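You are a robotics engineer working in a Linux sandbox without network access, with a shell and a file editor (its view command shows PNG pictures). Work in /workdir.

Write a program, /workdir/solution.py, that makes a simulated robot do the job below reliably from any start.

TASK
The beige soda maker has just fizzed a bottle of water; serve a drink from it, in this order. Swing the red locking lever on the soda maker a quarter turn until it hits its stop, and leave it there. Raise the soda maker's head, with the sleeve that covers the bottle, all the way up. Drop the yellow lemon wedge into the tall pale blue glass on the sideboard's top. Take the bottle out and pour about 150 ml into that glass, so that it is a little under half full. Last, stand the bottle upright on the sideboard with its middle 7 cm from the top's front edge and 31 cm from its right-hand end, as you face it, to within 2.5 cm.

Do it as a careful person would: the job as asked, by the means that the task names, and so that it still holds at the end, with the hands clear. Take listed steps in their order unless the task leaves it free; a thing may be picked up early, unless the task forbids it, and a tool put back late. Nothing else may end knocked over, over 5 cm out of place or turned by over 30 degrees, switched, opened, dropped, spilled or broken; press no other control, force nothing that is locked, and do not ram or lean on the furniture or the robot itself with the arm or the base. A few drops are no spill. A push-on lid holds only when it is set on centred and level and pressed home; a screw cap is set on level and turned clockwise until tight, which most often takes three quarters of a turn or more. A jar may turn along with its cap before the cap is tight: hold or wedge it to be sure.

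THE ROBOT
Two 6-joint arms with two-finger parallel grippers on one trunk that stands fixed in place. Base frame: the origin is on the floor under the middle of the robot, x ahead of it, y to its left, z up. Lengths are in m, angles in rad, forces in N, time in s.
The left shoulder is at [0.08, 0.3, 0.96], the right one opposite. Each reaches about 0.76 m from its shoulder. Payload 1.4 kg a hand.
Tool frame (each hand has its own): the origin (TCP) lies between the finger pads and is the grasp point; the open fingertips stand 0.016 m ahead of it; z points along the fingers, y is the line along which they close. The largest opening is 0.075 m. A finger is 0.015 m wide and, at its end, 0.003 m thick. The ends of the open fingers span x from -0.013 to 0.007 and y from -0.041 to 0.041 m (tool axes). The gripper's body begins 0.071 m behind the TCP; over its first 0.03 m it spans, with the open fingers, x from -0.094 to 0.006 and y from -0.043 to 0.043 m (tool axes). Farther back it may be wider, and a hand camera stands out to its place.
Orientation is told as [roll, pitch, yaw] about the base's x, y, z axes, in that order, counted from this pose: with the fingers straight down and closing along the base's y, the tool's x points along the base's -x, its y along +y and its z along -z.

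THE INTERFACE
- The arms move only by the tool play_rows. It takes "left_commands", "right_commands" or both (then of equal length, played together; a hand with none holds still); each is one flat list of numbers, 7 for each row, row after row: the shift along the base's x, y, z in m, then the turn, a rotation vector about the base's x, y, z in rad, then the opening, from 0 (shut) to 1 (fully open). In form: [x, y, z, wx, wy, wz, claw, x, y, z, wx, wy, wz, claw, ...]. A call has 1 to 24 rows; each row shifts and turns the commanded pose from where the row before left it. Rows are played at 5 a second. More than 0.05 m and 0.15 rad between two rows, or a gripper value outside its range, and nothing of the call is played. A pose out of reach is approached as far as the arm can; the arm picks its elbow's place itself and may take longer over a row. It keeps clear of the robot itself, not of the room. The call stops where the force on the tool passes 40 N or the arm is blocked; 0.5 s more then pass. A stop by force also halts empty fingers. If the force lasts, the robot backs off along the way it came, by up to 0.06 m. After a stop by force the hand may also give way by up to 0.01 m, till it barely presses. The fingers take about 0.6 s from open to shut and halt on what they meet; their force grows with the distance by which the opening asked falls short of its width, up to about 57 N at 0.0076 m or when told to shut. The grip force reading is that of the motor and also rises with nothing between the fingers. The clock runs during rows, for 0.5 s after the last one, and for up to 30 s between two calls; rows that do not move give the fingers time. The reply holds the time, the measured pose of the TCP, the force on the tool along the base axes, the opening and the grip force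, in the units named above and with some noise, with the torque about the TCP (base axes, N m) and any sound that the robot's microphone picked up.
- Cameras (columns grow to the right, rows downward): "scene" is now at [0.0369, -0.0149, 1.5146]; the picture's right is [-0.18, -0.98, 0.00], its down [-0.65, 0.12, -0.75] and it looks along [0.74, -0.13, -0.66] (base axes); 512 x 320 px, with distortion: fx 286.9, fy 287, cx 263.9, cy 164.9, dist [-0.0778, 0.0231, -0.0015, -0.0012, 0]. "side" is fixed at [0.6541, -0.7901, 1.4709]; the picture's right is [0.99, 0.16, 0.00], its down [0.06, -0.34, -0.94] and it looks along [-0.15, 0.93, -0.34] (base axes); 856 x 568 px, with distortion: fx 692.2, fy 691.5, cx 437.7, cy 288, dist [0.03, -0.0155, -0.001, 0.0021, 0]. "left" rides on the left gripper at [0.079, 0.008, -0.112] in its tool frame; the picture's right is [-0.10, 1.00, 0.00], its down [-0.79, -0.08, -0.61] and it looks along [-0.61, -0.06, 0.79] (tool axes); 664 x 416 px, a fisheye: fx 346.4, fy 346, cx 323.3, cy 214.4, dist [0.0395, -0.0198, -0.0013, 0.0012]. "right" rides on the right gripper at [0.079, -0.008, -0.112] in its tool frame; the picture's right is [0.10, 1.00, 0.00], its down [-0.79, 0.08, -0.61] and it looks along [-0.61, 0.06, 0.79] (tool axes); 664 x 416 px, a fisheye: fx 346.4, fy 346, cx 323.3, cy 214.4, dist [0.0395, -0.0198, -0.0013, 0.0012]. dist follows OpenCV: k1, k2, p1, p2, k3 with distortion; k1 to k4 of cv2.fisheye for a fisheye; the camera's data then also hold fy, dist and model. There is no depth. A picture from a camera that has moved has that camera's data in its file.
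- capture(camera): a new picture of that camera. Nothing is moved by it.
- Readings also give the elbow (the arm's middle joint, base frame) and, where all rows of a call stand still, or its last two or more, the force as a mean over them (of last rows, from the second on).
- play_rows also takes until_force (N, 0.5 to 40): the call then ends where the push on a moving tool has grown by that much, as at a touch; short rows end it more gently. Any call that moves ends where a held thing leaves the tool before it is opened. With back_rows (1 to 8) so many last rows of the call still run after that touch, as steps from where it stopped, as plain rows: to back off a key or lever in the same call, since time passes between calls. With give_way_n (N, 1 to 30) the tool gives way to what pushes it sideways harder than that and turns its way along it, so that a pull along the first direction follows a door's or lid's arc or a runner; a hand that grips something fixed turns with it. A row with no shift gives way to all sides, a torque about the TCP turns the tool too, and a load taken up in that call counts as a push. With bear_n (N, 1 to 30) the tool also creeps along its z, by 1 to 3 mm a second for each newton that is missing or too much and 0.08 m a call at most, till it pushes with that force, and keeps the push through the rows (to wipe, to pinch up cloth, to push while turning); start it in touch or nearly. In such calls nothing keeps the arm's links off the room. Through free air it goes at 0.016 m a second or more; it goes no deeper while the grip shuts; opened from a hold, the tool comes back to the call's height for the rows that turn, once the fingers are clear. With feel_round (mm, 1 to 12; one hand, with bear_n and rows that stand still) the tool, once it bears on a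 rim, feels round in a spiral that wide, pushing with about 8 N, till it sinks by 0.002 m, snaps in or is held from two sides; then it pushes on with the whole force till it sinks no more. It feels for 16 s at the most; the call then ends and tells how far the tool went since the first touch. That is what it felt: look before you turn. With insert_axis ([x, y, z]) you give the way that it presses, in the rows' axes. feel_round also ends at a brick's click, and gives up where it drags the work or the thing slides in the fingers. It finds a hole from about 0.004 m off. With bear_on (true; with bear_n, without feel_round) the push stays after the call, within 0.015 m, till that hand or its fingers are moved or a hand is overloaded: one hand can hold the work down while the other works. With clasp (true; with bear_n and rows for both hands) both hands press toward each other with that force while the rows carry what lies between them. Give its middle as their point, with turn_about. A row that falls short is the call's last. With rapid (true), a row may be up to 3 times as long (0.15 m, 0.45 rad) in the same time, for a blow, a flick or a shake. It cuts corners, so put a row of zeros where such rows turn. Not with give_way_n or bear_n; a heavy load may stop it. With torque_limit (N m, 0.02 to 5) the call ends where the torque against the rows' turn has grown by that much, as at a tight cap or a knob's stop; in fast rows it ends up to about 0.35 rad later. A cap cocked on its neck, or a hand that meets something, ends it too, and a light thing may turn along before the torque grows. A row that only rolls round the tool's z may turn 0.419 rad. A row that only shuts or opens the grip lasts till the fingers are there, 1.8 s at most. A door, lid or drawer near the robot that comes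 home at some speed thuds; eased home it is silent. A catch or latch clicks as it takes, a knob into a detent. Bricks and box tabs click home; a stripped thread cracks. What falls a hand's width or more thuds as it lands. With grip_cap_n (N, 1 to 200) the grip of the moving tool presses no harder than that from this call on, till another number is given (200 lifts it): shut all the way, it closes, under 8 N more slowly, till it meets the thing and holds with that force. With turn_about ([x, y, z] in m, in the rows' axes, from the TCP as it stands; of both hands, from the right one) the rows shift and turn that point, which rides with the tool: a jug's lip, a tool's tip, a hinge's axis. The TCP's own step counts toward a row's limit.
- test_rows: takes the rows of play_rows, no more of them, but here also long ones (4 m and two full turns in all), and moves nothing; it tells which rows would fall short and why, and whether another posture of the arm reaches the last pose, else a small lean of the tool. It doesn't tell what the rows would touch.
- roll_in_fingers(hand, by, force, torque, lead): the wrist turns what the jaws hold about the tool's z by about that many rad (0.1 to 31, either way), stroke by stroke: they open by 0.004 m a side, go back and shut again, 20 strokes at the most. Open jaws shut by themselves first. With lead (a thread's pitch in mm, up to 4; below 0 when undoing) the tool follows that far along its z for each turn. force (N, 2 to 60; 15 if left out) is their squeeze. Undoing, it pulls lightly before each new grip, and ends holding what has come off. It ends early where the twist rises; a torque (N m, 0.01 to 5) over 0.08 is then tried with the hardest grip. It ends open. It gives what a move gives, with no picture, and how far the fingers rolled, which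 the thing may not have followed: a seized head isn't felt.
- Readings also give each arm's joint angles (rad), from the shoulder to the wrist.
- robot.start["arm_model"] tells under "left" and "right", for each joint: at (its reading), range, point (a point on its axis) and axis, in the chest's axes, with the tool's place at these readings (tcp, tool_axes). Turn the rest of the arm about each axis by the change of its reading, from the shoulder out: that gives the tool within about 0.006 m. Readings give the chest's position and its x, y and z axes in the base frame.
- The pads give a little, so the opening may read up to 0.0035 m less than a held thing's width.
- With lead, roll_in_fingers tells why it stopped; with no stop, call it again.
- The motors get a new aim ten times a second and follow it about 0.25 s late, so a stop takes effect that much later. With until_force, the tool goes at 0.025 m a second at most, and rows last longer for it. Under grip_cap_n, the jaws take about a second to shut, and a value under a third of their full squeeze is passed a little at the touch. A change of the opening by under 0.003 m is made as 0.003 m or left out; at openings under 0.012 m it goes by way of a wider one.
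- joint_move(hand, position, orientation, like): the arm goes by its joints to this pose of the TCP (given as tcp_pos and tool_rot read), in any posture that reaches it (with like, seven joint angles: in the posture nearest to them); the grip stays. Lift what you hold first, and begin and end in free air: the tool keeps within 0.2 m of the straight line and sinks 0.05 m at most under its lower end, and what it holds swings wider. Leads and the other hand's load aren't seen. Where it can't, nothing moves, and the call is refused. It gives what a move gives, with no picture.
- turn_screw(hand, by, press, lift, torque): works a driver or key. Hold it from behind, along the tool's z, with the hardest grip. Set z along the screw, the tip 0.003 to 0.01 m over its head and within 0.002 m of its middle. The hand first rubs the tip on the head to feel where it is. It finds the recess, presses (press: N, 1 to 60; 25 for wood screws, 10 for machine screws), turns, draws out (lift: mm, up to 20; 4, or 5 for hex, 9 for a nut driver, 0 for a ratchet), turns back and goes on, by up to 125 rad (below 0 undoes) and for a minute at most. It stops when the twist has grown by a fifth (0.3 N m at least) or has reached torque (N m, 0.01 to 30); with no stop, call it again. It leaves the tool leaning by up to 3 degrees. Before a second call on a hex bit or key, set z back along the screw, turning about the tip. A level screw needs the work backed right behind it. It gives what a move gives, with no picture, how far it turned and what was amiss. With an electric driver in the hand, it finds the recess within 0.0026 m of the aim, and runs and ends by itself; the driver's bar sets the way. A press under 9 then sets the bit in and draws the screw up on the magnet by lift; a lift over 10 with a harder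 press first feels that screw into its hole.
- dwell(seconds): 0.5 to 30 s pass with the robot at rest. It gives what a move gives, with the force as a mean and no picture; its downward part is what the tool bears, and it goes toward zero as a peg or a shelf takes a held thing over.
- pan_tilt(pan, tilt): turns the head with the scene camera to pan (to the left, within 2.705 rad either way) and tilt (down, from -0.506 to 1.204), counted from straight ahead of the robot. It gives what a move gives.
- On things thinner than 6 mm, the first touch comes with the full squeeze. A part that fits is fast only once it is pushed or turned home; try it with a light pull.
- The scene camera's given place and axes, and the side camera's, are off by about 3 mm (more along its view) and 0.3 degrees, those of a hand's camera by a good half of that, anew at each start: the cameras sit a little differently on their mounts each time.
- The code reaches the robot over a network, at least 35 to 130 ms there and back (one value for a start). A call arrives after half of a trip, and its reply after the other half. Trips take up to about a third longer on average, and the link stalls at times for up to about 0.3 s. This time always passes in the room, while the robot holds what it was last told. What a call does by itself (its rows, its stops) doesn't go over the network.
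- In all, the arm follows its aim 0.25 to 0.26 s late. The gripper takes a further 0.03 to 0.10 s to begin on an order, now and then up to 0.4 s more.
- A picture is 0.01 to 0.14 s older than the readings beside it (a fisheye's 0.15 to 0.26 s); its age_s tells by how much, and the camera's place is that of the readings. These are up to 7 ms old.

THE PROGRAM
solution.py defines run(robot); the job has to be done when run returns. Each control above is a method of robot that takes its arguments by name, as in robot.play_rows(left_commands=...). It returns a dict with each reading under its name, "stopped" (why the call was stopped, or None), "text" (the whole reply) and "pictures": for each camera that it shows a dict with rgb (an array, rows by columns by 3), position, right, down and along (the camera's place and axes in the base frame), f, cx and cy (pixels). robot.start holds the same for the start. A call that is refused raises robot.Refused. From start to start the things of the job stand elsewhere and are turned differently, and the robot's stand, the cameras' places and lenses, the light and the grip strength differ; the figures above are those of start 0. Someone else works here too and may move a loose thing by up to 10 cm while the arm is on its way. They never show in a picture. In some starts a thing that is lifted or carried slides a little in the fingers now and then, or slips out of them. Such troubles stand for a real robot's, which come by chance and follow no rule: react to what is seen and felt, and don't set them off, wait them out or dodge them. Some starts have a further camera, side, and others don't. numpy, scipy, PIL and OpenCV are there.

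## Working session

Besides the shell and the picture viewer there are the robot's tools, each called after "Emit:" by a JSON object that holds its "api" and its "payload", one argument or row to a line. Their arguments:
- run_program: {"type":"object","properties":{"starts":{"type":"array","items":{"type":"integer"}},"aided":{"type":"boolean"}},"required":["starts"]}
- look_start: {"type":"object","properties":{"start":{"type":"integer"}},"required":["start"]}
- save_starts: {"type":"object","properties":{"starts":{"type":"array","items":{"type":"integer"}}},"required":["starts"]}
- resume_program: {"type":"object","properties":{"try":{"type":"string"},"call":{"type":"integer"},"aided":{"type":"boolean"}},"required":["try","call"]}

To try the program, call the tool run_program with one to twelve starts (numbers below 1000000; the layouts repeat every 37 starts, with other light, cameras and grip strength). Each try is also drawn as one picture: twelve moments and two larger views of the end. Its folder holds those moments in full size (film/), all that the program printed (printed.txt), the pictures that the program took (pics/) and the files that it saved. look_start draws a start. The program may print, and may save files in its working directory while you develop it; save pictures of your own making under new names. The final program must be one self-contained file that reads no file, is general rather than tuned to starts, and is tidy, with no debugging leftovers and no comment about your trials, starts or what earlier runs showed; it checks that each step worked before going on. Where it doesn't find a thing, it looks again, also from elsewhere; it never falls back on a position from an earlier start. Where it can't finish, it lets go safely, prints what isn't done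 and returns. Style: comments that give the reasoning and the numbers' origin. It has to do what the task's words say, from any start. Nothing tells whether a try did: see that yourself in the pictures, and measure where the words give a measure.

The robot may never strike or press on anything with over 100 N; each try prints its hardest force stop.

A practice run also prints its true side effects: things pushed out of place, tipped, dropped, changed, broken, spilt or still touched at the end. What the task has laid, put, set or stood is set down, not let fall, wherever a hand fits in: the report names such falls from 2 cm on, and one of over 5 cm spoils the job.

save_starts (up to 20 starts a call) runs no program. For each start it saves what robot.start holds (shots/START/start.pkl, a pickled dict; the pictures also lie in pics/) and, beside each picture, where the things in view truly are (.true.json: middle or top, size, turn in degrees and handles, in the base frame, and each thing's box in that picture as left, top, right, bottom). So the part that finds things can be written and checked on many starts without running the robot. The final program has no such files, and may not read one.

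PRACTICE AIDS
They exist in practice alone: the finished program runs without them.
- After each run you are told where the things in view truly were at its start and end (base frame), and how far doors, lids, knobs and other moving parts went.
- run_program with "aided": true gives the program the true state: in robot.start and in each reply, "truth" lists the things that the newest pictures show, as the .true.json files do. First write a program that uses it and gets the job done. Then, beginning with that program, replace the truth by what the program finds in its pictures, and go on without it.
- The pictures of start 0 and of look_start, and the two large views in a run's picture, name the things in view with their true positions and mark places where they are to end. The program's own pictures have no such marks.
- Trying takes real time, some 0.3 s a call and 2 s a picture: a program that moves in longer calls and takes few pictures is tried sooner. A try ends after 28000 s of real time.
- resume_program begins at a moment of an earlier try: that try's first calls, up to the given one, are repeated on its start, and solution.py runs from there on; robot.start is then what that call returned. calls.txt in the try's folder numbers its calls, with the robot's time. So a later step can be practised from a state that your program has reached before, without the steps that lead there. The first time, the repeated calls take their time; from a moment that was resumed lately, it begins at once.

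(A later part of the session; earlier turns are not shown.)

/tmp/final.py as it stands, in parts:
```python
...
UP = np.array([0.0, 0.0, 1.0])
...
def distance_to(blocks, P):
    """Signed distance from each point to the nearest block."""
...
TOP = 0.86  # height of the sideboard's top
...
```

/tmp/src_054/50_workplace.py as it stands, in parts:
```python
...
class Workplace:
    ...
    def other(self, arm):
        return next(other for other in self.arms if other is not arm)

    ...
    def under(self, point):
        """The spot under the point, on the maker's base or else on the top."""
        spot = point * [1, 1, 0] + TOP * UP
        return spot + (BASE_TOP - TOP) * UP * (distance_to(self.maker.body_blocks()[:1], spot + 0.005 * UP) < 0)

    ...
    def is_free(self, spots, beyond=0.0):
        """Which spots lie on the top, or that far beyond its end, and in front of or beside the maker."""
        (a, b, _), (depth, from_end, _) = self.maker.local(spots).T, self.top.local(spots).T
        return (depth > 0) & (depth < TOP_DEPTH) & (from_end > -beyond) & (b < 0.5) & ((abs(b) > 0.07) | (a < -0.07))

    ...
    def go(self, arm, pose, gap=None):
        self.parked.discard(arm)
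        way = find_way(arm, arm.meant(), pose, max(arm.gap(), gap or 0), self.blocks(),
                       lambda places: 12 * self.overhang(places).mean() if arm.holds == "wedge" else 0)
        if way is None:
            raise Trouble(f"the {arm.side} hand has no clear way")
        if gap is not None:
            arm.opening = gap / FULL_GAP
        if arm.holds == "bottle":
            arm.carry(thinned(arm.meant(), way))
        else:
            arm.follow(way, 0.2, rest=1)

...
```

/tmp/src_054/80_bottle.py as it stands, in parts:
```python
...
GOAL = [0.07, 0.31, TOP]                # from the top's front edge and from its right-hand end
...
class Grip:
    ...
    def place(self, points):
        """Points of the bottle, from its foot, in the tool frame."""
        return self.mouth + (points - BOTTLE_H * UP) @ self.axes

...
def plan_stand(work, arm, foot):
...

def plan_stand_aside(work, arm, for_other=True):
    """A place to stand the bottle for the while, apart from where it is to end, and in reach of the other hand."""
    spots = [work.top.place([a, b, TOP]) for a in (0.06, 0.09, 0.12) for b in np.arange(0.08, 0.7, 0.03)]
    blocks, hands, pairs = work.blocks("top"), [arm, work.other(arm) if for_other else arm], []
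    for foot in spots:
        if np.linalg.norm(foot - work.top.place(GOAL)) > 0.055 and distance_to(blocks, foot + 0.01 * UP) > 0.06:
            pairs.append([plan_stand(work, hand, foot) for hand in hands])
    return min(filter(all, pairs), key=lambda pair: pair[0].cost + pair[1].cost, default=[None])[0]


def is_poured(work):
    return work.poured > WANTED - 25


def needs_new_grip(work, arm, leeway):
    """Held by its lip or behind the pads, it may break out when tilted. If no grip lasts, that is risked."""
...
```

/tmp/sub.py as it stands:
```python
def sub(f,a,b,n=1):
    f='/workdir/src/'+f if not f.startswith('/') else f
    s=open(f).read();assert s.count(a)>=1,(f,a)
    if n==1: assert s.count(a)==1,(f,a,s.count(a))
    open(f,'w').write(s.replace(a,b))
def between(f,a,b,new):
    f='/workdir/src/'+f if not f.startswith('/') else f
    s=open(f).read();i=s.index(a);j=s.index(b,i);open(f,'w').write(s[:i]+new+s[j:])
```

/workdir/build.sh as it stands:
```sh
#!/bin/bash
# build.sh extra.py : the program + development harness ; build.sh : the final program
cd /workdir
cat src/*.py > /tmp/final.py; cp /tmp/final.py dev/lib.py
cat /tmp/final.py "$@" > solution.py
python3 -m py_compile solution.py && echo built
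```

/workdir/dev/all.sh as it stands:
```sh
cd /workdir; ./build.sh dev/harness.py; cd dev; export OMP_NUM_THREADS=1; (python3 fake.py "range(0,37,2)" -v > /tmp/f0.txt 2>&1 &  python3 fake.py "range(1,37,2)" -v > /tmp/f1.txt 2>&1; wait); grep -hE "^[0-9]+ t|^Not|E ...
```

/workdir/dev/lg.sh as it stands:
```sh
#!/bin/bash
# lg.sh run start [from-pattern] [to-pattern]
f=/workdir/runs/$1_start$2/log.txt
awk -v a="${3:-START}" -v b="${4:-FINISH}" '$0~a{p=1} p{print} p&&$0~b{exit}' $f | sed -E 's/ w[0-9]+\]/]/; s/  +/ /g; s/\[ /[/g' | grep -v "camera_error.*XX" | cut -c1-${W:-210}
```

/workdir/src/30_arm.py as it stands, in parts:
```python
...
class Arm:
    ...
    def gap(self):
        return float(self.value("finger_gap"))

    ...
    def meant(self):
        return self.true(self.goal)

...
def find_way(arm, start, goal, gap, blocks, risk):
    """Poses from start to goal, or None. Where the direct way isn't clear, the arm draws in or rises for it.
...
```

```bash
cd /workdir && W=200 bash dev/lg.sh 054 536 "BEGIN pour_drink" FINISH | cut -c1-190 | head -60; cat dev/harness.py | head -120
```

```text
[76 118s] BEGIN pour_drink
[77 118s] bottle_holds 391.82571894102705
[77 118s] plan_take l c0.30 room 15 spare 69 p [649 154 1094] az -14 pitch 8 wyaw -0 roll -0 gap 0.075 
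[79 122s] camera_error score 0.61 n 548 shift [4 -2 1] turn [-0.7 0.3 0.1]
[79 122s] learn l cap 30 moved [4 -1 1] total [3 1 -7] [-0.1 1.7 -0.9] at [578 172 1095]
[80 124s] trim miss [-1 0 -1] [0.7 0.2 0.1] lead [0 0 3]
[81 124s] camera_error score 0.56 n 547 shift [1 2 -5] turn [0.1 -0.4 -0.3]
[82 126s] trim miss [0 0 -1] [0.7 0.2 0.2] lead [0 0 3]
[83 128s] set_gap 0.000 -> 0.0347 F 57.1 miss [0 1 0]
[84 131s] plan_pour l c0.14 room 42 spare 44 p [577 -28 1110] az -44 pitch 8 wyaw -15 roll -2 gap 0.035 hand=-1
[89 135s] sight_grip mouth [0 -1 -4] swivel 3.0 gap 0.0347 tilt 
[91 137s] tilt_to 30.0 miss [-1 1 3] [-0.7 -0.5 0.2] bottle 
[92 138s] tilt_to 55.0 miss [-2 1 5] [-1. -0.8 -0.2] bottle 
[93 139s] tilt_to 71.6 miss [-1 -3 3] [-1.1 -0.4 -0.6] bottle 
[94 139s] camera_error score 0.64 n 531 shift [-3 1 -6] turn [0.7 0.7 0.6]
[94 139s] learn l cap 33 moved [-1 1 -8] total [2 2 -15] [1.2 2.6 0. ] at [516 -94 1049]
[95 139s] sight_grip mouth [-3 0 1] swivel -0.4 gap 0.0347 tilt 
[96 142s] tilt_to 78.6 miss [1 1 0] [-1. -0.4 0.5] bottle 
[96 142s] trim miss [1 1 0] [-1. -0.4 0.5] lead [0 0 3]
[97 143s] tilt_to 83.6 miss [-2 -3 3] [-1.2 -0.7 -0.1] bottle 
[98 143s] learn l cap 35 moved [1 1 4] total [3 3 -11] [0.8 2.3 0.1] at [516 -92 1037]
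[98 143s] watch_glass None cap 35
[99 144s] tilt_to 85.1 miss [0 0 2] [-1.4 -0.4 0. ] bottle 
[100 144s] learn l cap 36 moved [1 2 1] total [4 5 -10] [0.3 3. 0.3] at [514 -93 1035]
[100 144s] watch_glass None cap 36
[101 145s] tilt_to 86.6 miss [-1 -1 3] [-1.4 -0.5 -0.1] bottle 
[102 145s] learn l cap 37 moved [0 0 0] total [4 5 -10] [0.1 3.1 0.3] at [514 -94 1033]
[102 145s] watch_glass None cap 37
[103 146s] tilt_to 87.3 miss [-1 -1 3] [-1.7 0. -0.1] bottle 
[104 146s] learn l cap 38 moved [0 1 1] total [5 6 -8] [-0.1 2.9 0.3] at [514 -93 1035]
[104 146s] watch_glass 48 cap 38
[105 147s] tilt_to 87.9 miss [0 -2 -1] [-1.5 0.7 -0.2] bottle 
[106 147s] learn l cap 39 moved [0 1 1] total [5 7 -7] [-0.2 3. 0.3] at [513 -93 1038]
[106 147s] watch_glass None cap 39
[107 148s] tilt_to 87.9 miss [-1 -2 -6] [-1. 1.5 -0. ] bottle 
[108 148s] learn l cap 40 moved [0 -2 -2] total [5 5 -9] [0.3 2.8 0.2] at [514 -96 1041]
[108 148s] watch_glass 109 cap 40
[109 149s] tilt_to 87.9 miss [-1 1 -8] [-0.9 1.9 0.5] bottle 
[110 149s] learn l cap 41 moved [0 0 -1] total [5 4 -10] [0.5 2.8 0.3] at [514 -97 1043]
[110 149s] watch_glass 135 cap 41
[111 150s] tilt_to 79.9 miss [-1 1 -10] [-0.6 2.2 0.2] bottle 
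[113 151s] learn l cap 42 moved [0 -1 -1] total [5 3 -11] [0.9 2.8 0.3] at [514 -97 1047]
[113 151s] watch_glass 142 cap 42
[115 153s] tilt_to 55.0 miss [0 1 9] [-1.3 -1.2 -0.1] bottle 
[116 154s] tilt_to 30.0 miss [0 1 3] [-0.2 -1.1 -0.1] bottle 
[118 156s] tilt_to 0.0 miss [0 0 3] [-0.2 -0.8 -0.1] bottle 
[118 156s] END pour_drink | 
[118 156s] BEGIN put_bottle_in_place
[118 156s] plan_stand l c0.03 room 40 spare 53 p [514 73 1077] az -27 pitch 8 wyaw -0 roll -0 gap 0.075 
[121 158s] camera_error score 0.76 n 412 shift [0 3 6] turn [0.3 0.6 -1.6]
[121 158s] learn l cap 43 moved [0 0 5] total [4 2 -6] [0.5 3.2 -1.6] at [515 73 1118]
[122 158s] sight_grip mouth [-3 0 -3] swivel 2.4 gap 0.0347 tilt 
[123 160s] trim miss [-1 -1 4] [-0.4 -0.8 -0.2] lead [0 0 3]
[124 160s] camera_error score 0.75 n 376 shift [0 0 1] turn [-0.3 -0.5 0. ]
[124 160s] learn l cap 45 moved [-1 0 2] total [3 2 -3] [0.2 2.7 -1.6] at [517 73 1095]
[126 165s] set_gap 0.075 -> 0.0747 F 0.0 miss [-1 -2 -8]
[129 170s] find_near [524 69 860] | 
[129 170s] END put_bottle_in_place | 
[130 170s] bottle_holds 246.08566494466933
[130 170s] FINISH 


# ================================================================ development harness
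import sys, time, pickle, traceback, copy
sys.path.insert(0, '/workdir/dev')
from rec import Rec
_run = run
REC = None
def _mm(v): return np.round(np.asarray(v) * 1000).astype(int)
def _truth():
    T = REC.T; out = []
    if 'soda maker catch' in T: out.append(f"lever {T['soda maker catch']['now']:.0f} pivot {_mm(T['soda maker catch']['pivot'][:2])}")
    if 'soda maker head' in T: out.append(f"lift {135 - 1000 * T['soda maker head']['now']:.0f}")
    for n in ('lemon wedge', 'tall glass', 'soda bottle'):
        if n in T: out.append(f"{n.split()[-1]} {_mm(T[n]['centre'])}")
    return ' '.join(out)
def _describe(r):
    p, Rm = r.poses[0]; z = Rm[:, 2]; st = stance_of(r.arm.side, [r.poses[0]])[0]
    return (f"{r.arm.side[0]} c{r.cost:.2f} room {r.room*1000:.0f} spare {r.spare*1000:.0f} p {_mm(p)} az {np.degrees(azimuth(z)):.0f} pitch {np.degrees(np.arcsin(z[2])):.0f} wyaw {np.degrees(st[4]):.0f} roll {np.degrees(st[5]):.0f} gap {r.gap:.3f} "
            + ' '.join(f"{k}={np.round(getattr(r, k), 3)}" for k in ('margin', 'width', 'hand') if hasattr(r, k)) + (f' F {np.linalg.norm(r.pushes, axis=1).round(1)}' if hasattr(r, 'pushes') else '') + (f" end {np.degrees(r.angles[-1]):.0f}" if hasattr(r, 'angles') else ''))
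_depth = [0]
def _wrap_plan(name):
    f = globals()[name]
    def g(*a, **k):
        _depth[0] += 1
        try: r = f(*a, **k)
        finally: _depth[0] -= 1
        if not _depth[0]: REC.say(' ', name, _describe(r) if r else 'NONE')
        return r
    globals()[name] = g
for _n in [n for n in list(globals()) if n.startswith('plan_')]: _wrap_plan(_n)
def _wrap(owner, name, show=None, tag=False):
    f = getattr(owner, name, None) if owner else globals().get(name)
    if f is None: return
    def g(*a, **k):
        old = REC.tag
        if tag: REC.tag = name
        try: r = f(*a, **k)
        finally: REC.tag = old
        if show:
            s = show(r, *a)
            if s: REC.say('   ', name, s)
        return r
    setattr(owner, name, g) if owner else globals().__setitem__(name, g)
def _fit(r, *a): return f"score {r.score:.2f} n {len(r.hits)} shift {_mm(r.x[:3])} turn {np.degrees(r.x[3:6]).round(1)}" + (f" value {r.x[6]:.4f} +- {r.error[6]:.4f} part {r.part('flag'):.2f} {r.part('head'):.2f} | {_truth()}" if len(r.x) > 6 and r.error is not None else '')
_wrap(None, 'camera_error', _fit); _wrap(None, 'fit_moving', _fit)
_learn = Arm.learn
def learn(arm, view, x):
    p = arm.pose()[0]; _learn(arm, view, x)
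    REC.say('      learn', arm.side[0], f"cap {REC.n} moved {_mm(arm.pose()[0] - p)} total {_mm(arm.pose()[0] - arm.read()[0])} {np.degrees(turn_of(arm.pose()[1] @ arm.read()[1].T)).round(1)} at {_mm(arm.pose()[0])}")
Arm.learn = learn
_wrap(Arm, 'trim', lambda r, arm, *a: f"miss {_mm(arm.miss()[0])} {np.degrees(arm.miss()[1]).round(1)} lead {_mm(arm.lead[0])}")
_wrap(Arm, 'set_gap', lambda r, arm, gap, *a: f"{gap:.3f} -> {arm.gap():.4f} F {arm.value('grasp_force')} miss {_mm(arm.miss()[0])}")
_wrap(None, 'touch_down', lambda r, arm, pose, *a: f"at {_mm(r[0] - pose[0])} miss {_mm(arm.miss()[0])}")
_wrap(None, 'find_lemon', lambda r, *a: f"{r and (_mm(r.origin), round(np.degrees(r.yaw)))} true {REC.T.get('lemon wedge') and (_mm(REC.T['lemon wedge']['centre']), REC.T['lemon wedge'].get('yaw'))}")
_wrap(None, 'find_glass', lambda r, *a: f"{None if r is None else _mm(r)} true {REC.T.get('tall glass') and _mm(REC.T['tall glass']['centre'])}")
_wrap(None, 'find_near', lambda r, *a: f"{None if r is None else _mm(r)} | {_truth()}")
_wrap(None, 'bottle_holds', lambda r, *a: f"{r}")
_wrap(None, 'tilt_to', lambda r, work, plan, tilt, *a: f"{np.degrees(tilt):.1f} miss {_mm(plan.arm.miss()[0])} {np.degrees(plan.arm.miss()[1]).round(1)} bottle {REC.T.get('soda bottle', {}).get('tilt', '')}")
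_wrap(None, 'watch_glass', lambda r, *a: f"{r and round(r)} cap {REC.n}", True)
_wrap(Workplace, 'locate_glass', lambda r, w: f"floor change {np.subtract(*np.percentile(w.glass_floor - _floor.pop(), [85, 15])) if _floor else 0:.2f}" + (_floor.append(w.glass_floor) or ''))
_floor = []
_wrap(Workplace, 'locate_maker', lambda r, w: f"{_mm(w.maker.place(PIVOT))} {np.degrees(w.maker.yaw):.1f} | {_truth()}")
for _n in ('fix', 'measure', 'fix_by_glass', 'look_for'): _wrap(Workplace, _n, None, True)
for _n in ('sight_lemon',): _wrap(None, _n, None, True)
exec(open('/workdir/dev/extra.py').read())
def _logged(attempt):
    def at(w):
        REC.say('BEGIN', attempt.__name__); WORK[:] = [w]
        try: attempt(w)
        except Trouble as e: REC.say('TROUBLE', attempt.__name__, e, '|', _truth()); SEQ.append(f"{attempt.__name__}!({e})"); raise
        REC.say('END', attempt.__name__, '|', _truth()); SEQ.append(f"{attempt.__name__[:5]}{REC.last['time_s']:.0f}")
        if attempt.__name__ in ('swing_lever', 'squeeze_head') and 'soda maker catch' in REC.T: SEQ[-1] += f"<{REC.T['soda maker catch']['now']:.0f}>"
    return at
STEPS[:] = [s._replace(attempt=_logged(globals()[s.attempt.__name__])) for s in STEPS[:globals().get('LAST', 9)]]
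WORK = []
SEQ = []
def run(robot):
    global REC
    REC = Rec(robot)
    REC.say('START', _truth())
    try: _run(REC)
    except Exception: REC.say(traceback.format_exc()); SEQ.append(traceback.format_exc()[-200:])
    w = WORK and WORK[0]
    if w and w.poured and w.bottle is not None:
        left = bottle_holds(w.picture(), w.bottle)
        SEQ.append(f"| seen {w.poured:.0f} ml, bottle {w.fill + w.poured:.0f} -> {left and round(left)}")
        g = REC.T.get('goal of soda bottle')
        if g: SEQ.append(f"goal err {_mm(w.top.place(GOAL) - g['centre'])[:2]}")
    REC.say('FINISH', _truth())
    print(' '.join(SEQ), f"w{time.time() - REC.t0:.0f}")
_wrap(None, 'sight_grip', lambda r, w, arm: f"mouth {_mm(w.grip.mouth - MOUTH)} swivel {np.degrees(GRIP_PITCH - np.arcsin(w.grip.axes[2, 2])):.1f} gap {arm.gap():.4f} tilt {REC.T.get('soda bottle', {}).get('tilt', '')}", True)
```

```bash
cd /workdir/dev && python3 - <<'E'
from sub import *
sub('50_workplace.py','''        self.parked.discard(arm)
        way = find_way(arm, arm.meant(), pose, max(arm.gap(), gap or 0), self.blocks(),
''','''        """The bottle stays as low as it is at the way's ends: should it slip out, it then just stands on the top."""
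        self.parked.discard(arm)
        blocks = self.blocks("top") if arm.holds == "bottle" else self.blocks()
        way = find_way(arm, arm.meant(), pose, max(arm.gap(), gap or 0), blocks,
''')
between('80_bottle.py','def plan_stand_aside','def is_poured','''def plan_stand_aside(work, arm, for_other=True):
    """A near place to stand the bottle for the while, not where it is to end, and in reach of the other hand."""
    spots = work.top.place([[a, b, TOP] for a in np.arange(0.06, 0.2, 0.03) for b in np.arange(0.08, 0.7, 0.03)])
    spots = spots[work.is_free(spots) & (np.linalg.norm(spots - work.top.place(GOAL), axis=1) > 0.055)]
    ways = np.linalg.norm(spots - work.under(arm.meant()[0]), axis=1)
    blocks, hands, least, best = work.blocks("top"), {arm: 0, work.other(arm) if for_other else arm: 0}, np.inf, None
    for cost, foot in zip(1.5 * np.sort(ways), spots[ways.argsort()]):
        if cost < least and distance_to(blocks, foot + 0.01 * UP) > 0.06:
            plans = [plan_stand(work, hand, foot) for hand in hands]
            if all(plans) and (cost := cost + sum(plan.cost for plan in plans)) < least:
                least, best = cost, plans[0]
    return best


''')
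E
cat fake.py | head -80
```

```text
# development only: kinematic stand-in, finders fed by the truth
import sys,time,pickle,traceback,json,glob
sys.path[:0]=['/workdir','/workdir/dev']
import numpy as np, geo
import importlib.util
spec=importlib.util.spec_from_file_location('S','/tmp/final.py');S=importlib.util.module_from_spec(spec);spec.loader.exec_module(S)
np.set_printoptions(precision=3,suppress=True,linewidth=220)
LAY=pickle.load(open('/workdir/dev/layouts.pkl','rb'))
STEPS=('park','stand_off','approach','swing_lever','squeeze_head','lift_head','nudge_maker','face_maker','pick_lemon','drop_lemon','take_bottle','tilt_to','pour','stand_bottle','lay_lemon_down')
class Robot:
    class Refused(Exception): pass
    def __init__(s,i):
        s.start=pickle.load(open(f'/workdir/shots/{i}/start.pkl','rb'));s.t=0;s.calls=0;s.pics=0;s.L=dict(LAY[i%37]);s.track=[];s.step='';s.log=[]
        s.state={k:v for k,v in s.start.items() if k!='pictures'}
    def reply(s):
        s.calls+=1;s.t+=0.12
        for a in s.work.arms:
            p,R=a.goal;k=a.side;pl=S.about(2,-S.SIDE[k]*S.PLAY*a.slack[0]);p,R=S.mount(k)+pl@(p-S.mount(k)),pl@R
            s.state[k+'_tcp_pos']=list(p);s.state[k+'_tool_rot']=list(S.Rotation.from_matrix(R@S.FINGERS_DOWN).as_euler('xyz'))
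            g=a.opening*S.FULL_GAP
            if a.opening==0: g={'squeeze_head':0.042,'pick_lemon':0.013,'take_bottle':0.034}.get(s.inside(('squeeze_head','pick_lemon','take_bottle')),s.state[k+'_finger_gap'] if len(a.load) else 0)
            s.state[k+'_finger_gap']=g
            s.track.append((s.t,k,p,R,g,len(a.load)))
        s.state.update(time_s=s.t,stopped=None,text='heard: click' if s.inside(('lift_head',)) else '')
        return dict(s.state)
    def inside(s,names):
        f=sys._getframe()
        while f:
            if f.f_code.co_name in names: return f.f_code.co_name
            f=f.f_back
    def play_rows(s,left_commands=None,right_commands=None,**kw):
        c=np.array(left_commands or right_commands).reshape(-1,7)
        assert len(c)<=24 and np.linalg.norm(c[:,:3],axis=1).max()<=0.05 and np.linalg.norm(c[:,3:6],axis=1).max()<=0.15
        k='left' if left_commands else 'right';p,Rm=s.told[k];P=[]
        for row in c: p=p+row[:3];Rm=S.turn(row[3:6])@Rm;P.append((p,Rm))
        s.told[k]=(p,Rm);s.check(k,P)
        s.t+=0.2*len(c)+0.5;return s.reply()
    def check(s,k,P):
        Q,sp=S.joints_for(k,P)
        if sp.min()<0.004: s.bad.append(f"reach {sp.min()*1000:.0f} {s.inside(STEPS)}");s.log.append(f'      REACH {k} {sp.min():.4f} {s.inside(STEPS)} {Q[sp.argmin()]}')
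    def joint_move(s,hand,**kw):
        s.told[hand]=next(a for a in s.work.arms if a.side==hand).told;s.check(hand,[s.told[hand]]);s.t+=1.2;return s.reply()
    def dwell(s,seconds): s.t+=seconds;return s.reply()
    def pan_tilt(s,**kw): s.t+=1;return s.reply()
    def capture(s,camera):
        s.pics+=1;s.t+=0.5
        return {'pictures':{camera:s.start['pictures'].get(camera,s.start['pictures']['scene'])}}
W=S.Workplace
init=W.__init__
def init2(w,robot): init(w,robot);robot.work=w;robot.told={a.side:a.told for a in w.arms};global R;R=robot
W.__init__=init2
exec(open('/workdir/dev/fake_patch.py').read())
def timed(name):
    f=getattr(S,name)
    def g(*a,**k):
        t=time.process_time();top=not R.inside_plan;R.inside_plan=True
        try: r=f(*a,**k)
        finally:
            if top: R.inside_plan=False
        if top:
            dt=time.process_time()-t;R.cpu[name]=R.cpu.get(name,0)+dt;R.t+=dt
            if name!='find_way': R.log.append(f"   {name} "+(f"{r.arm.side[0]} c{r.cost:.2f} room {r.room*1000:.0f} spare {r.spare*1000:.0f} "+describe(r) if r else 'NONE'))
            elif r is None: R.log.append('   find_way NONE '+str([np.round(S.stance_of(a[0].side,[x])[0],2) for x in a[1:3]]))
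        return r
    setattr(S,name,g)
def describe(r):
    p,Rm=r.poses[0];z=Rm[:,2];st=S.stance_of(r.arm.side,[r.poses[0]])[0]
    return f"az {np.degrees(S.azimuth(z)):.0f} pitch {np.degrees(np.arcsin(z[2])):.0f} wyaw {np.degrees(st[4]):.0f} roll {np.degrees(st[5]):.0f} gap {r.gap:.3f} "+' '.join(f"{k}={np.round(getattr(r,k),3)}" for k in('margin','width','hand') if hasattr(r,k))+(f' F {np.linalg.norm(r.pushes,axis=1).round(1)}' if hasattr(r,'pushes') else '')+(f" end {np.degrees(r.angles[-1]):.0f}" if hasattr(r,'angles') else '')
for n in dir(S):
    if n.startswith('plan_') or n=='find_way': timed(n)
def logged(attempt):
    def at(w):
        try: r=attempt(w)
        except S.Trouble as e: R.log.append(f"{attempt.__name__} TROUBLE {e}");R.bad.append(str(e));raise
        R.log.append(f"{attempt.__name__} t={R.t:.0f}");R.seq.append(f"{attempt.__name__[:5]}:{R.t:.0f}");return r
    return at
S.STEPS[:]=[s._replace(attempt=logged(s.attempt)) for s in S.STEPS[:int(__import__('os').environ.get('LAST',9))]]
if __name__=='__main__':
    verbose='-v' in sys.argv
    for i in eval(sys.argv[1]):
```

```bash
cd /workdir/dev && cat >> fake_patch.py <<'E'
if __import__('os').environ.get('REGRIP'):
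    def needs(w,arm,leeway):
        w.slides+=1
        return w.slides==1
    S.needs_new_grip=needs
E
REGRIP=1 bash all.sh; grep -h "CARRY\|plan_stand_aside" /tmp/f0.txt /tmp/f1.txt | grep -A1 aside | grep -v "^--" | paste - - | cut -c1-170
```

```text
built
0 t 246 cpu 8 swing:28 swing:46 squee:73 lift_:100 serve:132 pour_:175 pour_:221 put_b:246 
1 t 206 cpu 6 swing:28 squee:53 lift_:81 serve:114 pour_:146 pour_:191 put_b:206 
2 t 228 cpu 7 swing:26 swing:42 squee:64 lift_:86 serve:119 pour_:161 pour_:208 put_b:228 
3 t 247 cpu 7 swing:25 swing:42 squee:64 lift_:86 serve:119 pour_:169 pour_:224 put_b:247 
4 t 227 cpu 5 swing:27 squee:47 lift_:75 serve:107 pour_:153 pour_:204 put_b:227 
5 t 205 cpu 4 swing:27 squee:48 lift_:77 serve:109 pour_:142 pour_:188 put_b:205 
6 t 242 cpu 5 swing:27 squee:48 lift_:77 serve:114 pour_:160 pour_:211 put_b:242 
7 t 208 cpu 5 swing:27 squee:53 lift_:80 serve:113 pour_:146 pour_:191 put_b:208 
8 t 232 cpu 5 swing:27 squee:50 lift_:79 serve:114 pour_:156 pour_:206 put_b:232 
9 t 232 cpu 6 swing:25 swing:42 squee:64 lift_:86 serve:123 pour_:164 pour_:211 put_b:232 
10 t 214 cpu 4 swing:27 squee:51 lift_:78 serve:112 pour_:148 pour_:196 put_b:214 
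11 t 282 cpu 37 swing:41 swing:77 squee:99 lift_:128 serve:161 pour_:204 pour_:256 put_b:282 
12 t 211 cpu 5 swing:28 squee:52 lift_:82 serve:116 pour_:148 pour_:194 put_b:211 
13 t 255 cpu 16 swing:37 swing:56 squee:77 lift_:106 serve:141 pour_:187 pour_:232 put_b:255 
14 t 218 cpu 3 swing:25 squee:47 lift_:73 serve:104 pour_:145 pour_:193 put_b:218 
15 t 239 cpu 5 swing:27 squee:48 lift_:77 serve:109 pour_:157 pour_:209 put_b:239 
16 t 233 cpu 5 swing:27 squee:49 lift_:77 serve:110 pour_:157 pour_:207 put_b:233 
17 t 226 cpu 5 swing:27 squee:47 lift_:74 serve:106 pour_:150 pour_:201 put_b:226 
18 t 217 cpu 7 swing:26 swing:42 squee:64 lift_:86 serve:118 pour_:154 pour_:201 put_b:217 
19 t 240 cpu 7 swing:27 swing:45 squee:72 lift_:101 serve:133 pour_:179 pour_:225 put_b:240 
20 t 216 cpu 5 swing:25 squee:46 lift_:72 serve:103 pour_:144 pour_:192 put_b:216 
21 t 205 cpu 5 swing:27 squee:50 lift_:79 serve:113 pour_:145 pour_:191 put_b:205 
22 t 226 cpu 5 swing:27 squee:52 lift_:81 serve:113 pour_:161 pour_:209 put_b:226 
23 t 232 cpu 5 swing:27 squee:48 lift_:77 serve:108 pour_:156 pour_:206 put_b:232 
24 t 225 cpu 6 swing:28 squee:53 lift_:81 serve:116 pour_:156 pour_:203 put_b:225 
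25 t 207 cpu 4 swing:27 squee:46 lift_:73 serve:108 pour_:143 pour_:189 put_b:207 
26 t 265 cpu 7 swing:26 swing:42 squee:64 lift_:86 serve:119 serve:149 pour_:193 pour_:241 put_b:265 
27 t 248 cpu 13 swing:35 swing:54 squee:75 lift_:104 serve:137 pour_:185 pour_:231 put_b:248 
28 t 219 cpu 5 swing:27 squee:48 lift_:77 serve:109 pour_:151 pour_:199 put_b:219 
29 t 206 cpu 4 swing:27 squee:48 lift_:77 serve:109 pour_:143 pour_:191 put_b:206 
30 t 210 cpu 4 swing:27 squee:51 lift_:78 serve:113 pour_:146 pour_:192 put_b:210 
31 t 222 cpu 4 swing:27 squee:50 lift_:78 serve:110 pour_:155 pour_:200 put_b:222 
32 t 202 cpu 4 swing:27 squee:48 lift_:77 serve:108 pour_:141 pour_:186 put_b:202 
33 t 223 cpu 5 swing:27 squee:49 lift_:79 serve:113 pour_:159 pour_:204 put_b:223 
34 t 207 cpu 6 swing:28 squee:53 lift_:81 serve:113 pour_:145 pour_:191 put_b:207 
35 t 205 cpu 4 swing:27 squee:49 lift_:79 serve:111 pour_:143 pour_:189 put_b:205 
36 t 232 cpu 4 swing:26 squee:47 lift_:70 serve:102 pour_:153 pour_:208 put_b:232 
   plan_stand_aside r c0.04 room 32 spare 67 az 14 pitch 8 wyaw 0 roll 0 gap 0.075 	      CARRY len 168 edge 50 50 80 high 30 40 40
{'plan_lever': 5.5, 'find_way': 1.8, 'plan_squeeze': 0.4, 'plan_lift': 0.0, 'plan_pick': 0.1, 'plan_drop': 0.0, 'plan_take': 0.1, 'plan_pour': 0.0, 'plan_stand_aside': 0.
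   plan_stand_aside l c0.13 room 25 spare 77 az -36 pitch 8 wyaw 14 roll 2 gap 0.075 	      CARRY len 40 edge 23 23 60 high 30 40 40
{'plan_lever': 4.7, 'find_way': 1.3, 'plan_squeeze': 0.3, 'plan_lift': 0.0, 'plan_pick': 0.1, 'plan_drop': 0.0, 'plan_take': 0.2, 'plan_pour': 0.0, 'plan_stand_aside': 0.
   plan_stand_aside l c0.03 room 36 spare 63 az -35 pitch 8 wyaw -0 roll -0 gap 0.075 	      CARRY len 334 edge 39 -15 60 high 30 40 40
{'plan_lever': 2.6, 'find_way': 1.5, 'plan_squeeze': 0.3, 'plan_lift': 0.0, 'plan_pick': 0.1, 'plan_drop': 0.0, 'plan_take': 0.2, 'plan_pour': 0.0, 'plan_stand_aside': 0.
   plan_stand_aside r c0.03 room 35 spare 64 az 25 pitch 8 wyaw -0 roll -0 gap 0.075 	      CARRY len 345 edge -75 -79 80 high 30 40 40
{'plan_lever': 2.5, 'find_way': 1.5, 'plan_squeeze': 0.3, 'plan_lift': 0.0, 'plan_pick': 0.1, 'plan_drop': 0.0, 'plan_take': 0.1, 'plan_pour': 0.0, 'plan_stand_aside': 0.
   plan_stand_aside l c0.01 room 156 spare 60 az -47 pitch 8 wyaw -0 roll 0 gap 0.075 	      CARRY len 217 edge 49 49 80 high 30 40 40
{'plan_lever': 3.4, 'find_way': 1.3, 'plan_squeeze': 0.3, 'plan_lift': 0.0, 'plan_pick': 0.1, 'plan_drop': 0.0, 'plan_take': 0.2, 'plan_pour': 0.0, 'plan_stand_aside': 0.
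   plan_stand_aside r c0.07 room 30 spare 48 az 24 pitch 8 wyaw 0 roll 0 gap 0.075 	      CARRY len 57 edge 38 38 60 high 30 40 40
{'plan_lever': 2.2, 'find_way': 1.0, 'plan_squeeze': 0.3, 'plan_lift': 0.0, 'plan_pick': 0.1, 'plan_drop': 0.0, 'plan_take': 0.1, 'plan_pour': 0.0, 'plan_stand_aside': 0.
   plan_stand_aside r c0.02 room 40 spare 62 az 27 pitch 8 wyaw 0 roll 0 gap 0.075 	      CARRY len 22 edge 139 120 120 high 30 40 40
{'plan_lever': 3.2, 'find_way': 1.1, 'plan_squeeze': 0.3, 'plan_lift': 0.0, 'plan_pick': 0.1, 'plan_drop': 0.0, 'plan_take': 0.2, 'plan_pour': 0.0, 'plan_stand_aside': 0.
   plan_stand_aside r c0.07 room 28 spare 60 az 10 pitch 8 wyaw 0 roll 0 gap 0.075 	      CARRY len 215 edge -23 -23 60 high 30 40 40
{'plan_lever': 1.5, 'find_way': 1.4, 'plan_squeeze': 0.3, 'plan_lift': 0.0, 'plan_pick': 0.1, 'plan_drop': 0.0, 'plan_take': 0.1, 'plan_pour': 0.0, 'plan_stand_aside': 0.
   plan_stand_aside r c0.02 room 41 spare 60 az 17 pitch 8 wyaw 0 roll 0 gap 0.075 	      CARRY len 349 edge -45 -45 60 high 30 79 40
{'plan_lever': 3.1, 'find_way': 1.6, 'plan_squeeze': 0.3, 'plan_lift': 0.0, 'plan_pick': 0.1, 'plan_drop': 0.0, 'plan_take': 0.2, 'plan_pour': 0.0, 'plan_stand_aside': 0.
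   plan_stand_aside l c0.01 room 47 spare 69 az -31 pitch 8 wyaw 0 roll 0 gap 0.075 	      CARRY len 26 edge 132 120 120 high 30 40 40
{'plan_lever': 5.0, 'find_way': 1.1, 'plan_squeeze': 0.3, 'plan_lift': 0.0, 'plan_pick': 0.1, 'plan_drop': 0.0, 'plan_take': 0.1, 'plan_pour': 0.0, 'plan_stand_aside': 0.
   plan_stand_aside r c0.07 room 50 spare 33 az -43 pitch 8 wyaw -0 roll -0 gap 0.075 	      CARRY len 174 edge 41 41 80 high 30 75 40
{'plan_lever': 2.1, 'find_way': 1.9, 'plan_squeeze': 0.4, 'plan_lift': 0.0, 'plan_pick': 0.2, 'plan_drop': 0.0, 'plan_take': 0.2, 'plan_pour': 0.0, 'plan_stand_aside': 0.
   plan_stand_aside l c0.01 room 76 spare 60 az -20 pitch 8 wyaw -0 roll -0 gap 0.075 	      CARRY len 445 edge -19 -56 60 high 30 79 40
{'plan_lever': 3.0, 'find_way': 1.5, 'plan_squeeze': 0.3, 'plan_lift': 0.0, 'plan_pick': 0.1, 'plan_drop': 0.0, 'plan_take': 0.3, 'plan_pour': 0.0, 'plan_stand_aside': 0.
   plan_stand_aside l c0.06 room 29 spare 60 az -47 pitch 8 wyaw -0 roll 0 gap 0.075 	      CARRY len 39 edge 72 72 80 high 30 40 40
{'plan_lever': 3.8, 'find_way': 1.6, 'plan_squeeze': 0.4, 'plan_lift': 0.0, 'plan_pick': 0.1, 'plan_drop': 0.0, 'plan_take': 0.2, 'plan_pour': 0.0, 'plan_stand_aside': 0.
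   plan_stand_aside r c0.02 room 42 spare 67 az 14 pitch 8 wyaw 0 roll 0 gap 0.075 	      CARRY len 150 edge 47 41 80 high 30 40 40
{'plan_lever': 4.7, 'find_way': 1.5, 'plan_squeeze': 0.3, 'plan_lift': 0.0, 'plan_pick': 0.2, 'plan_drop': 0.0, 'plan_handover': 0.3, 'plan_take': 0.1, 'plan_pour': 0.0, 
   plan_stand_aside l c0.01 room 60 spare 54 az -47 pitch 8 wyaw -0 roll -0 gap 0.075 	      CARRY len 27 edge 91 80 80 high 30 40 40
{'plan_lever': 2.6, 'find_way': 1.2, 'plan_squeeze': 0.3, 'plan_lift': 0.0, 'plan_pick': 0.2, 'plan_drop': 0.0, 'plan_take': 0.2, 'plan_pour': 0.0, 'plan_stand_aside': 0.
   plan_stand_aside r c0.03 room 36 spare 61 az 30 pitch 8 wyaw -0 roll -0 gap 0.075 	      CARRY len 49 edge 30 30 60 high 30 40 40
{'plan_lever': 2.7, 'find_way': 1.1, 'plan_squeeze': 0.2, 'plan_lift': 0.0, 'plan_pick': 0.1, 'plan_drop': 0.0, 'plan_take': 0.2, 'plan_pour': 0.0, 'plan_stand_aside': 0.
   plan_stand_aside r c0.02 room 42 spare 62 az 17 pitch 8 wyaw -0 roll -0 gap 0.075 	      CARRY len 12 edge 120 120 120 high 30 40 40
{'plan_lever': 2.8, 'find_way': 1.1, 'plan_squeeze': 0.2, 'plan_lift': 0.0, 'plan_pick': 0.1, 'plan_drop': 0.0, 'plan_take': 0.1, 'plan_pour': 0.0, 'plan_stand_aside': 0.
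   plan_stand_aside l c0.03 room 40 spare 60 az -29 pitch 8 wyaw -0 roll -0 gap 0.075 	      CARRY len 24 edge 171 150 150 high 30 40 40
{'plan_lever': 3.7, 'find_way': 1.3, 'plan_squeeze': 0.3, 'plan_lift': 0.0, 'plan_pick': 0.1, 'plan_drop': 0.0, 'plan_take': 0.2, 'plan_pour': 0.0, 'plan_stand_aside': 0.
   plan_stand_aside l c0.05 room 32 spare 65 az -27 pitch 8 wyaw -0 roll -0 gap 0.075 	      CARRY len 417 edge -33 -95 120 high 30 40 40
{'plan_lever': 2.1, 'find_way': 1.5, 'plan_squeeze': 0.2, 'plan_lift': 0.0, 'plan_pick': 0.1, 'plan_drop': 0.0, 'plan_take': 0.2, 'plan_pour': 0.0, 'plan_stand_aside': 0.
   plan_stand_aside l c0.01 room 53 spare 60 az -15 pitch 8 wyaw 0 roll 0 gap 0.075 	      CARRY len 39 edge 102 102 120 high 30 40 40
{'plan_lever': 3.7, 'find_way': 1.2, 'plan_squeeze': 0.3, 'plan_lift': 0.0, 'plan_pick': 0.1, 'plan_drop': 0.0, 'plan_take': 0.3, 'plan_pour': 0.0, 'plan_stand_aside': 0.
   plan_stand_aside l c0.07 room 27 spare 73 az -30 pitch 8 wyaw 0 roll 0 gap 0.075 	      CARRY len 437 edge 4 -81 150 high 30 40 40
{'plan_lever': 4.8, 'find_way': 1.4, 'plan_squeeze': 0.3, 'plan_lift': 0.0, 'plan_pick': 0.1, 'plan_drop': 0.0, 'plan_take': 0.2, 'plan_pour': 0.0, 'plan_stand_aside': 0.
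   plan_stand_aside r c0.04 room 34 spare 63 az 35 pitch 8 wyaw -0 roll -0 gap 0.075 	      CARRY len 13 edge 52 52 60 high 30 40 40
{'plan_lever': 2.7, 'find_way': 1.1, 'plan_squeeze': 0.2, 'plan_lift': 0.0, 'plan_pick': 0.1, 'plan_drop': 0.0, 'plan_take': 0.2, 'plan_pour': 0.0, 'plan_stand_aside': 0.
   plan_stand_aside r c0.01 room 53 spare 60 az 31 pitch 8 wyaw -0 roll 0 gap 0.075 	      CARRY len 21 edge 139 120 120 high 30 40 40
{'plan_lever': 3.3, 'find_way': 1.1, 'plan_squeeze': 0.3, 'plan_lift': 0.0, 'plan_pick': 0.1, 'plan_drop': 0.0, 'plan_take': 0.2, 'plan_pour': 0.0, 'plan_stand_aside': 0.
   plan_stand_aside l c0.00 room 63 spare 82 az -44 pitch 8 wyaw 0 roll 0 gap 0.075 	      CARRY len 28 edge 98 80 80 high 30 40 40
{'plan_lever': 4.7, 'find_way': 1.2, 'plan_squeeze': 0.3, 'plan_lift': 0.0, 'plan_pick': 0.1, 'plan_drop': 0.0, 'plan_take': 0.2, 'plan_pour': 0.0, 'plan_stand_aside': 0.
   plan_stand_aside l c0.01 room 58 spare 71 az -42 pitch 8 wyaw -0 roll -0 gap 0.075 	      CARRY len 122 edge -29 -29 60 high 30 40 40
{'plan_lever': 34.6, 'find_way': 1.4, 'plan_squeeze': 0.3, 'plan_lift': 0.0, 'plan_pick': 0.1, 'plan_drop': 0.0, 'plan_take': 0.1, 'plan_pour': 0.0, 'plan_stand_aside': 0
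   plan_stand_aside l c0.21 room 23 spare 60 az -23 pitch 8 wyaw 27 roll 4 gap 0.075 	      CARRY len 97 edge -33 -33 60 high 30 40 40
{'plan_lever': 13.7, 'find_way': 1.4, 'plan_squeeze': 0.2, 'plan_lift': 0.0, 'plan_pick': 0.1, 'plan_drop': 0.0, 'plan_take': 0.2, 'plan_pour': 0.0, 'plan_stand_aside': 0
   plan_stand_aside r c0.01 room 54 spare 62 az 27 pitch 8 wyaw 0 roll 0 gap 0.075 	      CARRY len 359 edge -92 -94 80 high 30 40 40
{'plan_lever': 2.7, 'find_way': 1.5, 'plan_squeeze': 0.3, 'plan_lift': 0.0, 'plan_pick': 0.1, 'plan_drop': 0.0, 'plan_take': 0.2, 'plan_pour': 0.0, 'plan_stand_aside': 0.
   plan_stand_aside r c0.01 room 52 spare 60 az 11 pitch 8 wyaw 0 roll 0 gap 0.075 	      CARRY len 269 edge -45 -45 80 high 30 40 40
{'plan_lever': 2.6, 'find_way': 1.5, 'plan_squeeze': 0.3, 'plan_lift': 0.0, 'plan_pick': 0.1, 'plan_drop': 0.0, 'plan_take': 0.1, 'plan_pour': 0.0, 'plan_stand_aside': 0.
   plan_stand_aside l c0.09 room 25 spare 63 az -35 pitch 8 wyaw -0 roll -0 gap 0.075 	      CARRY len 265 edge 54 -8 60 high 30 40 40
{'plan_lever': 4.9, 'find_way': 1.5, 'plan_squeeze': 0.2, 'plan_lift': 0.0, 'plan_pick': 0.1, 'plan_drop': 0.0, 'plan_take': 0.2, 'plan_pour': 0.0, 'plan_stand_aside': 0.
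   plan_stand_aside l c0.03 room 39 spare 60 az -22 pitch 8 wyaw -0 roll -0 gap 0.075 	      CARRY len 24 edge 133 133 150 high 30 40 40
{'plan_lever': 3.5, 'find_way': 1.1, 'plan_squeeze': 0.3, 'plan_lift': 0.0, 'plan_pick': 0.1, 'plan_drop': 0.0, 'plan_take': 0.2, 'plan_pour': 0.0, 'plan_stand_aside': 0.
   plan_stand_aside r c0.05 room 32 spare 60 az 17 pitch 8 wyaw 0 roll -0 gap 0.075 	      CARRY len 347 edge -60 -60 60 high 30 79 40
{'plan_lever': 2.9, 'find_way': 1.5, 'plan_squeeze': 0.3, 'plan_lift': 0.0, 'plan_pick': 0.1, 'plan_drop': 0.0, 'plan_take': 0.2, 'plan_pour': 0.0, 'plan_stand_aside': 0.
   plan_stand_aside l c0.01 room 58 spare 69 az -47 pitch 8 wyaw -0 roll -0 gap 0.075 	      CARRY len 33 edge 146 146 170 high 30 40 40
{'plan_lever': 2.4, 'find_way': 0.9, 'plan_squeeze': 0.3, 'plan_lift': 0.0, 'plan_pick': 0.1, 'plan_drop': 0.0, 'plan_take': 0.1, 'plan_pour': 0.0, 'plan_stand_aside': 0.
   plan_stand_aside l c0.01 room 55 spare 60 az -25 pitch 8 wyaw 0 roll -0 gap 0.075 	      CARRY len 306 edge 1 -19 60 high 30 40 40
{'plan_lever': 11.7, 'find_way': 1.2, 'plan_squeeze': 0.2, 'plan_lift': 0.0, 'plan_pick': 0.1, 'plan_drop': 0.0, 'plan_take': 0.1, 'plan_pour': 0.0, 'plan_stand_aside': 0
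   plan_stand_aside r c0.03 room 36 spare 68 az 41 pitch 8 wyaw -0 roll -0 gap 0.075 	      CARRY len 102 edge 67 60 60 high 30 40 40
{'plan_lever': 2.4, 'find_way': 1.1, 'plan_squeeze': 0.2, 'plan_lift': 0.0, 'plan_pick': 0.1, 'plan_drop': 0.0, 'plan_take': 0.2, 'plan_pour': 0.0, 'plan_stand_aside': 0.
   plan_stand_aside l c0.22 room 32 spare 44 az -19 pitch 8 wyaw 39 roll 7 gap 0.075 	      CARRY len 120 edge -53 -53 60 high 30 40 40
{'plan_lever': 2.3, 'find_way': 1.4, 'plan_squeeze': 0.3, 'plan_lift': 0.0, 'plan_pick': 0.1, 'plan_drop': 0.0, 'plan_take': 0.2, 'plan_pour': 0.0, 'plan_stand_aside': 0.
   plan_stand_aside l c0.02 room 46 spare 52 az -47 pitch 8 wyaw -0 roll -0 gap 0.075 	      CARRY len 207 edge -21 -21 80 high 30 40 40
{'plan_lever': 3.0, 'find_way': 1.4, 'plan_squeeze': 0.3, 'plan_lift': 0.0, 'plan_pick': 0.1, 'plan_drop': 0.0, 'plan_take': 0.2, 'plan_pour': 0.0, 'plan_stand_aside': 0.
   plan_stand_aside l c0.03 room 39 spare 61 az -30 pitch 8 wyaw 0 roll 0 gap 0.075 	      CARRY len 10 edge 91 90 90 high 30 40 40
{'plan_lever': 2.8, 'find_way': 0.9, 'plan_squeeze': 0.3, 'plan_lift': 0.0, 'plan_pick': 0.1, 'plan_drop': 0.0, 'plan_take': 0.2, 'plan_pour': 0.0, 'plan_stand_aside': 0.
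```

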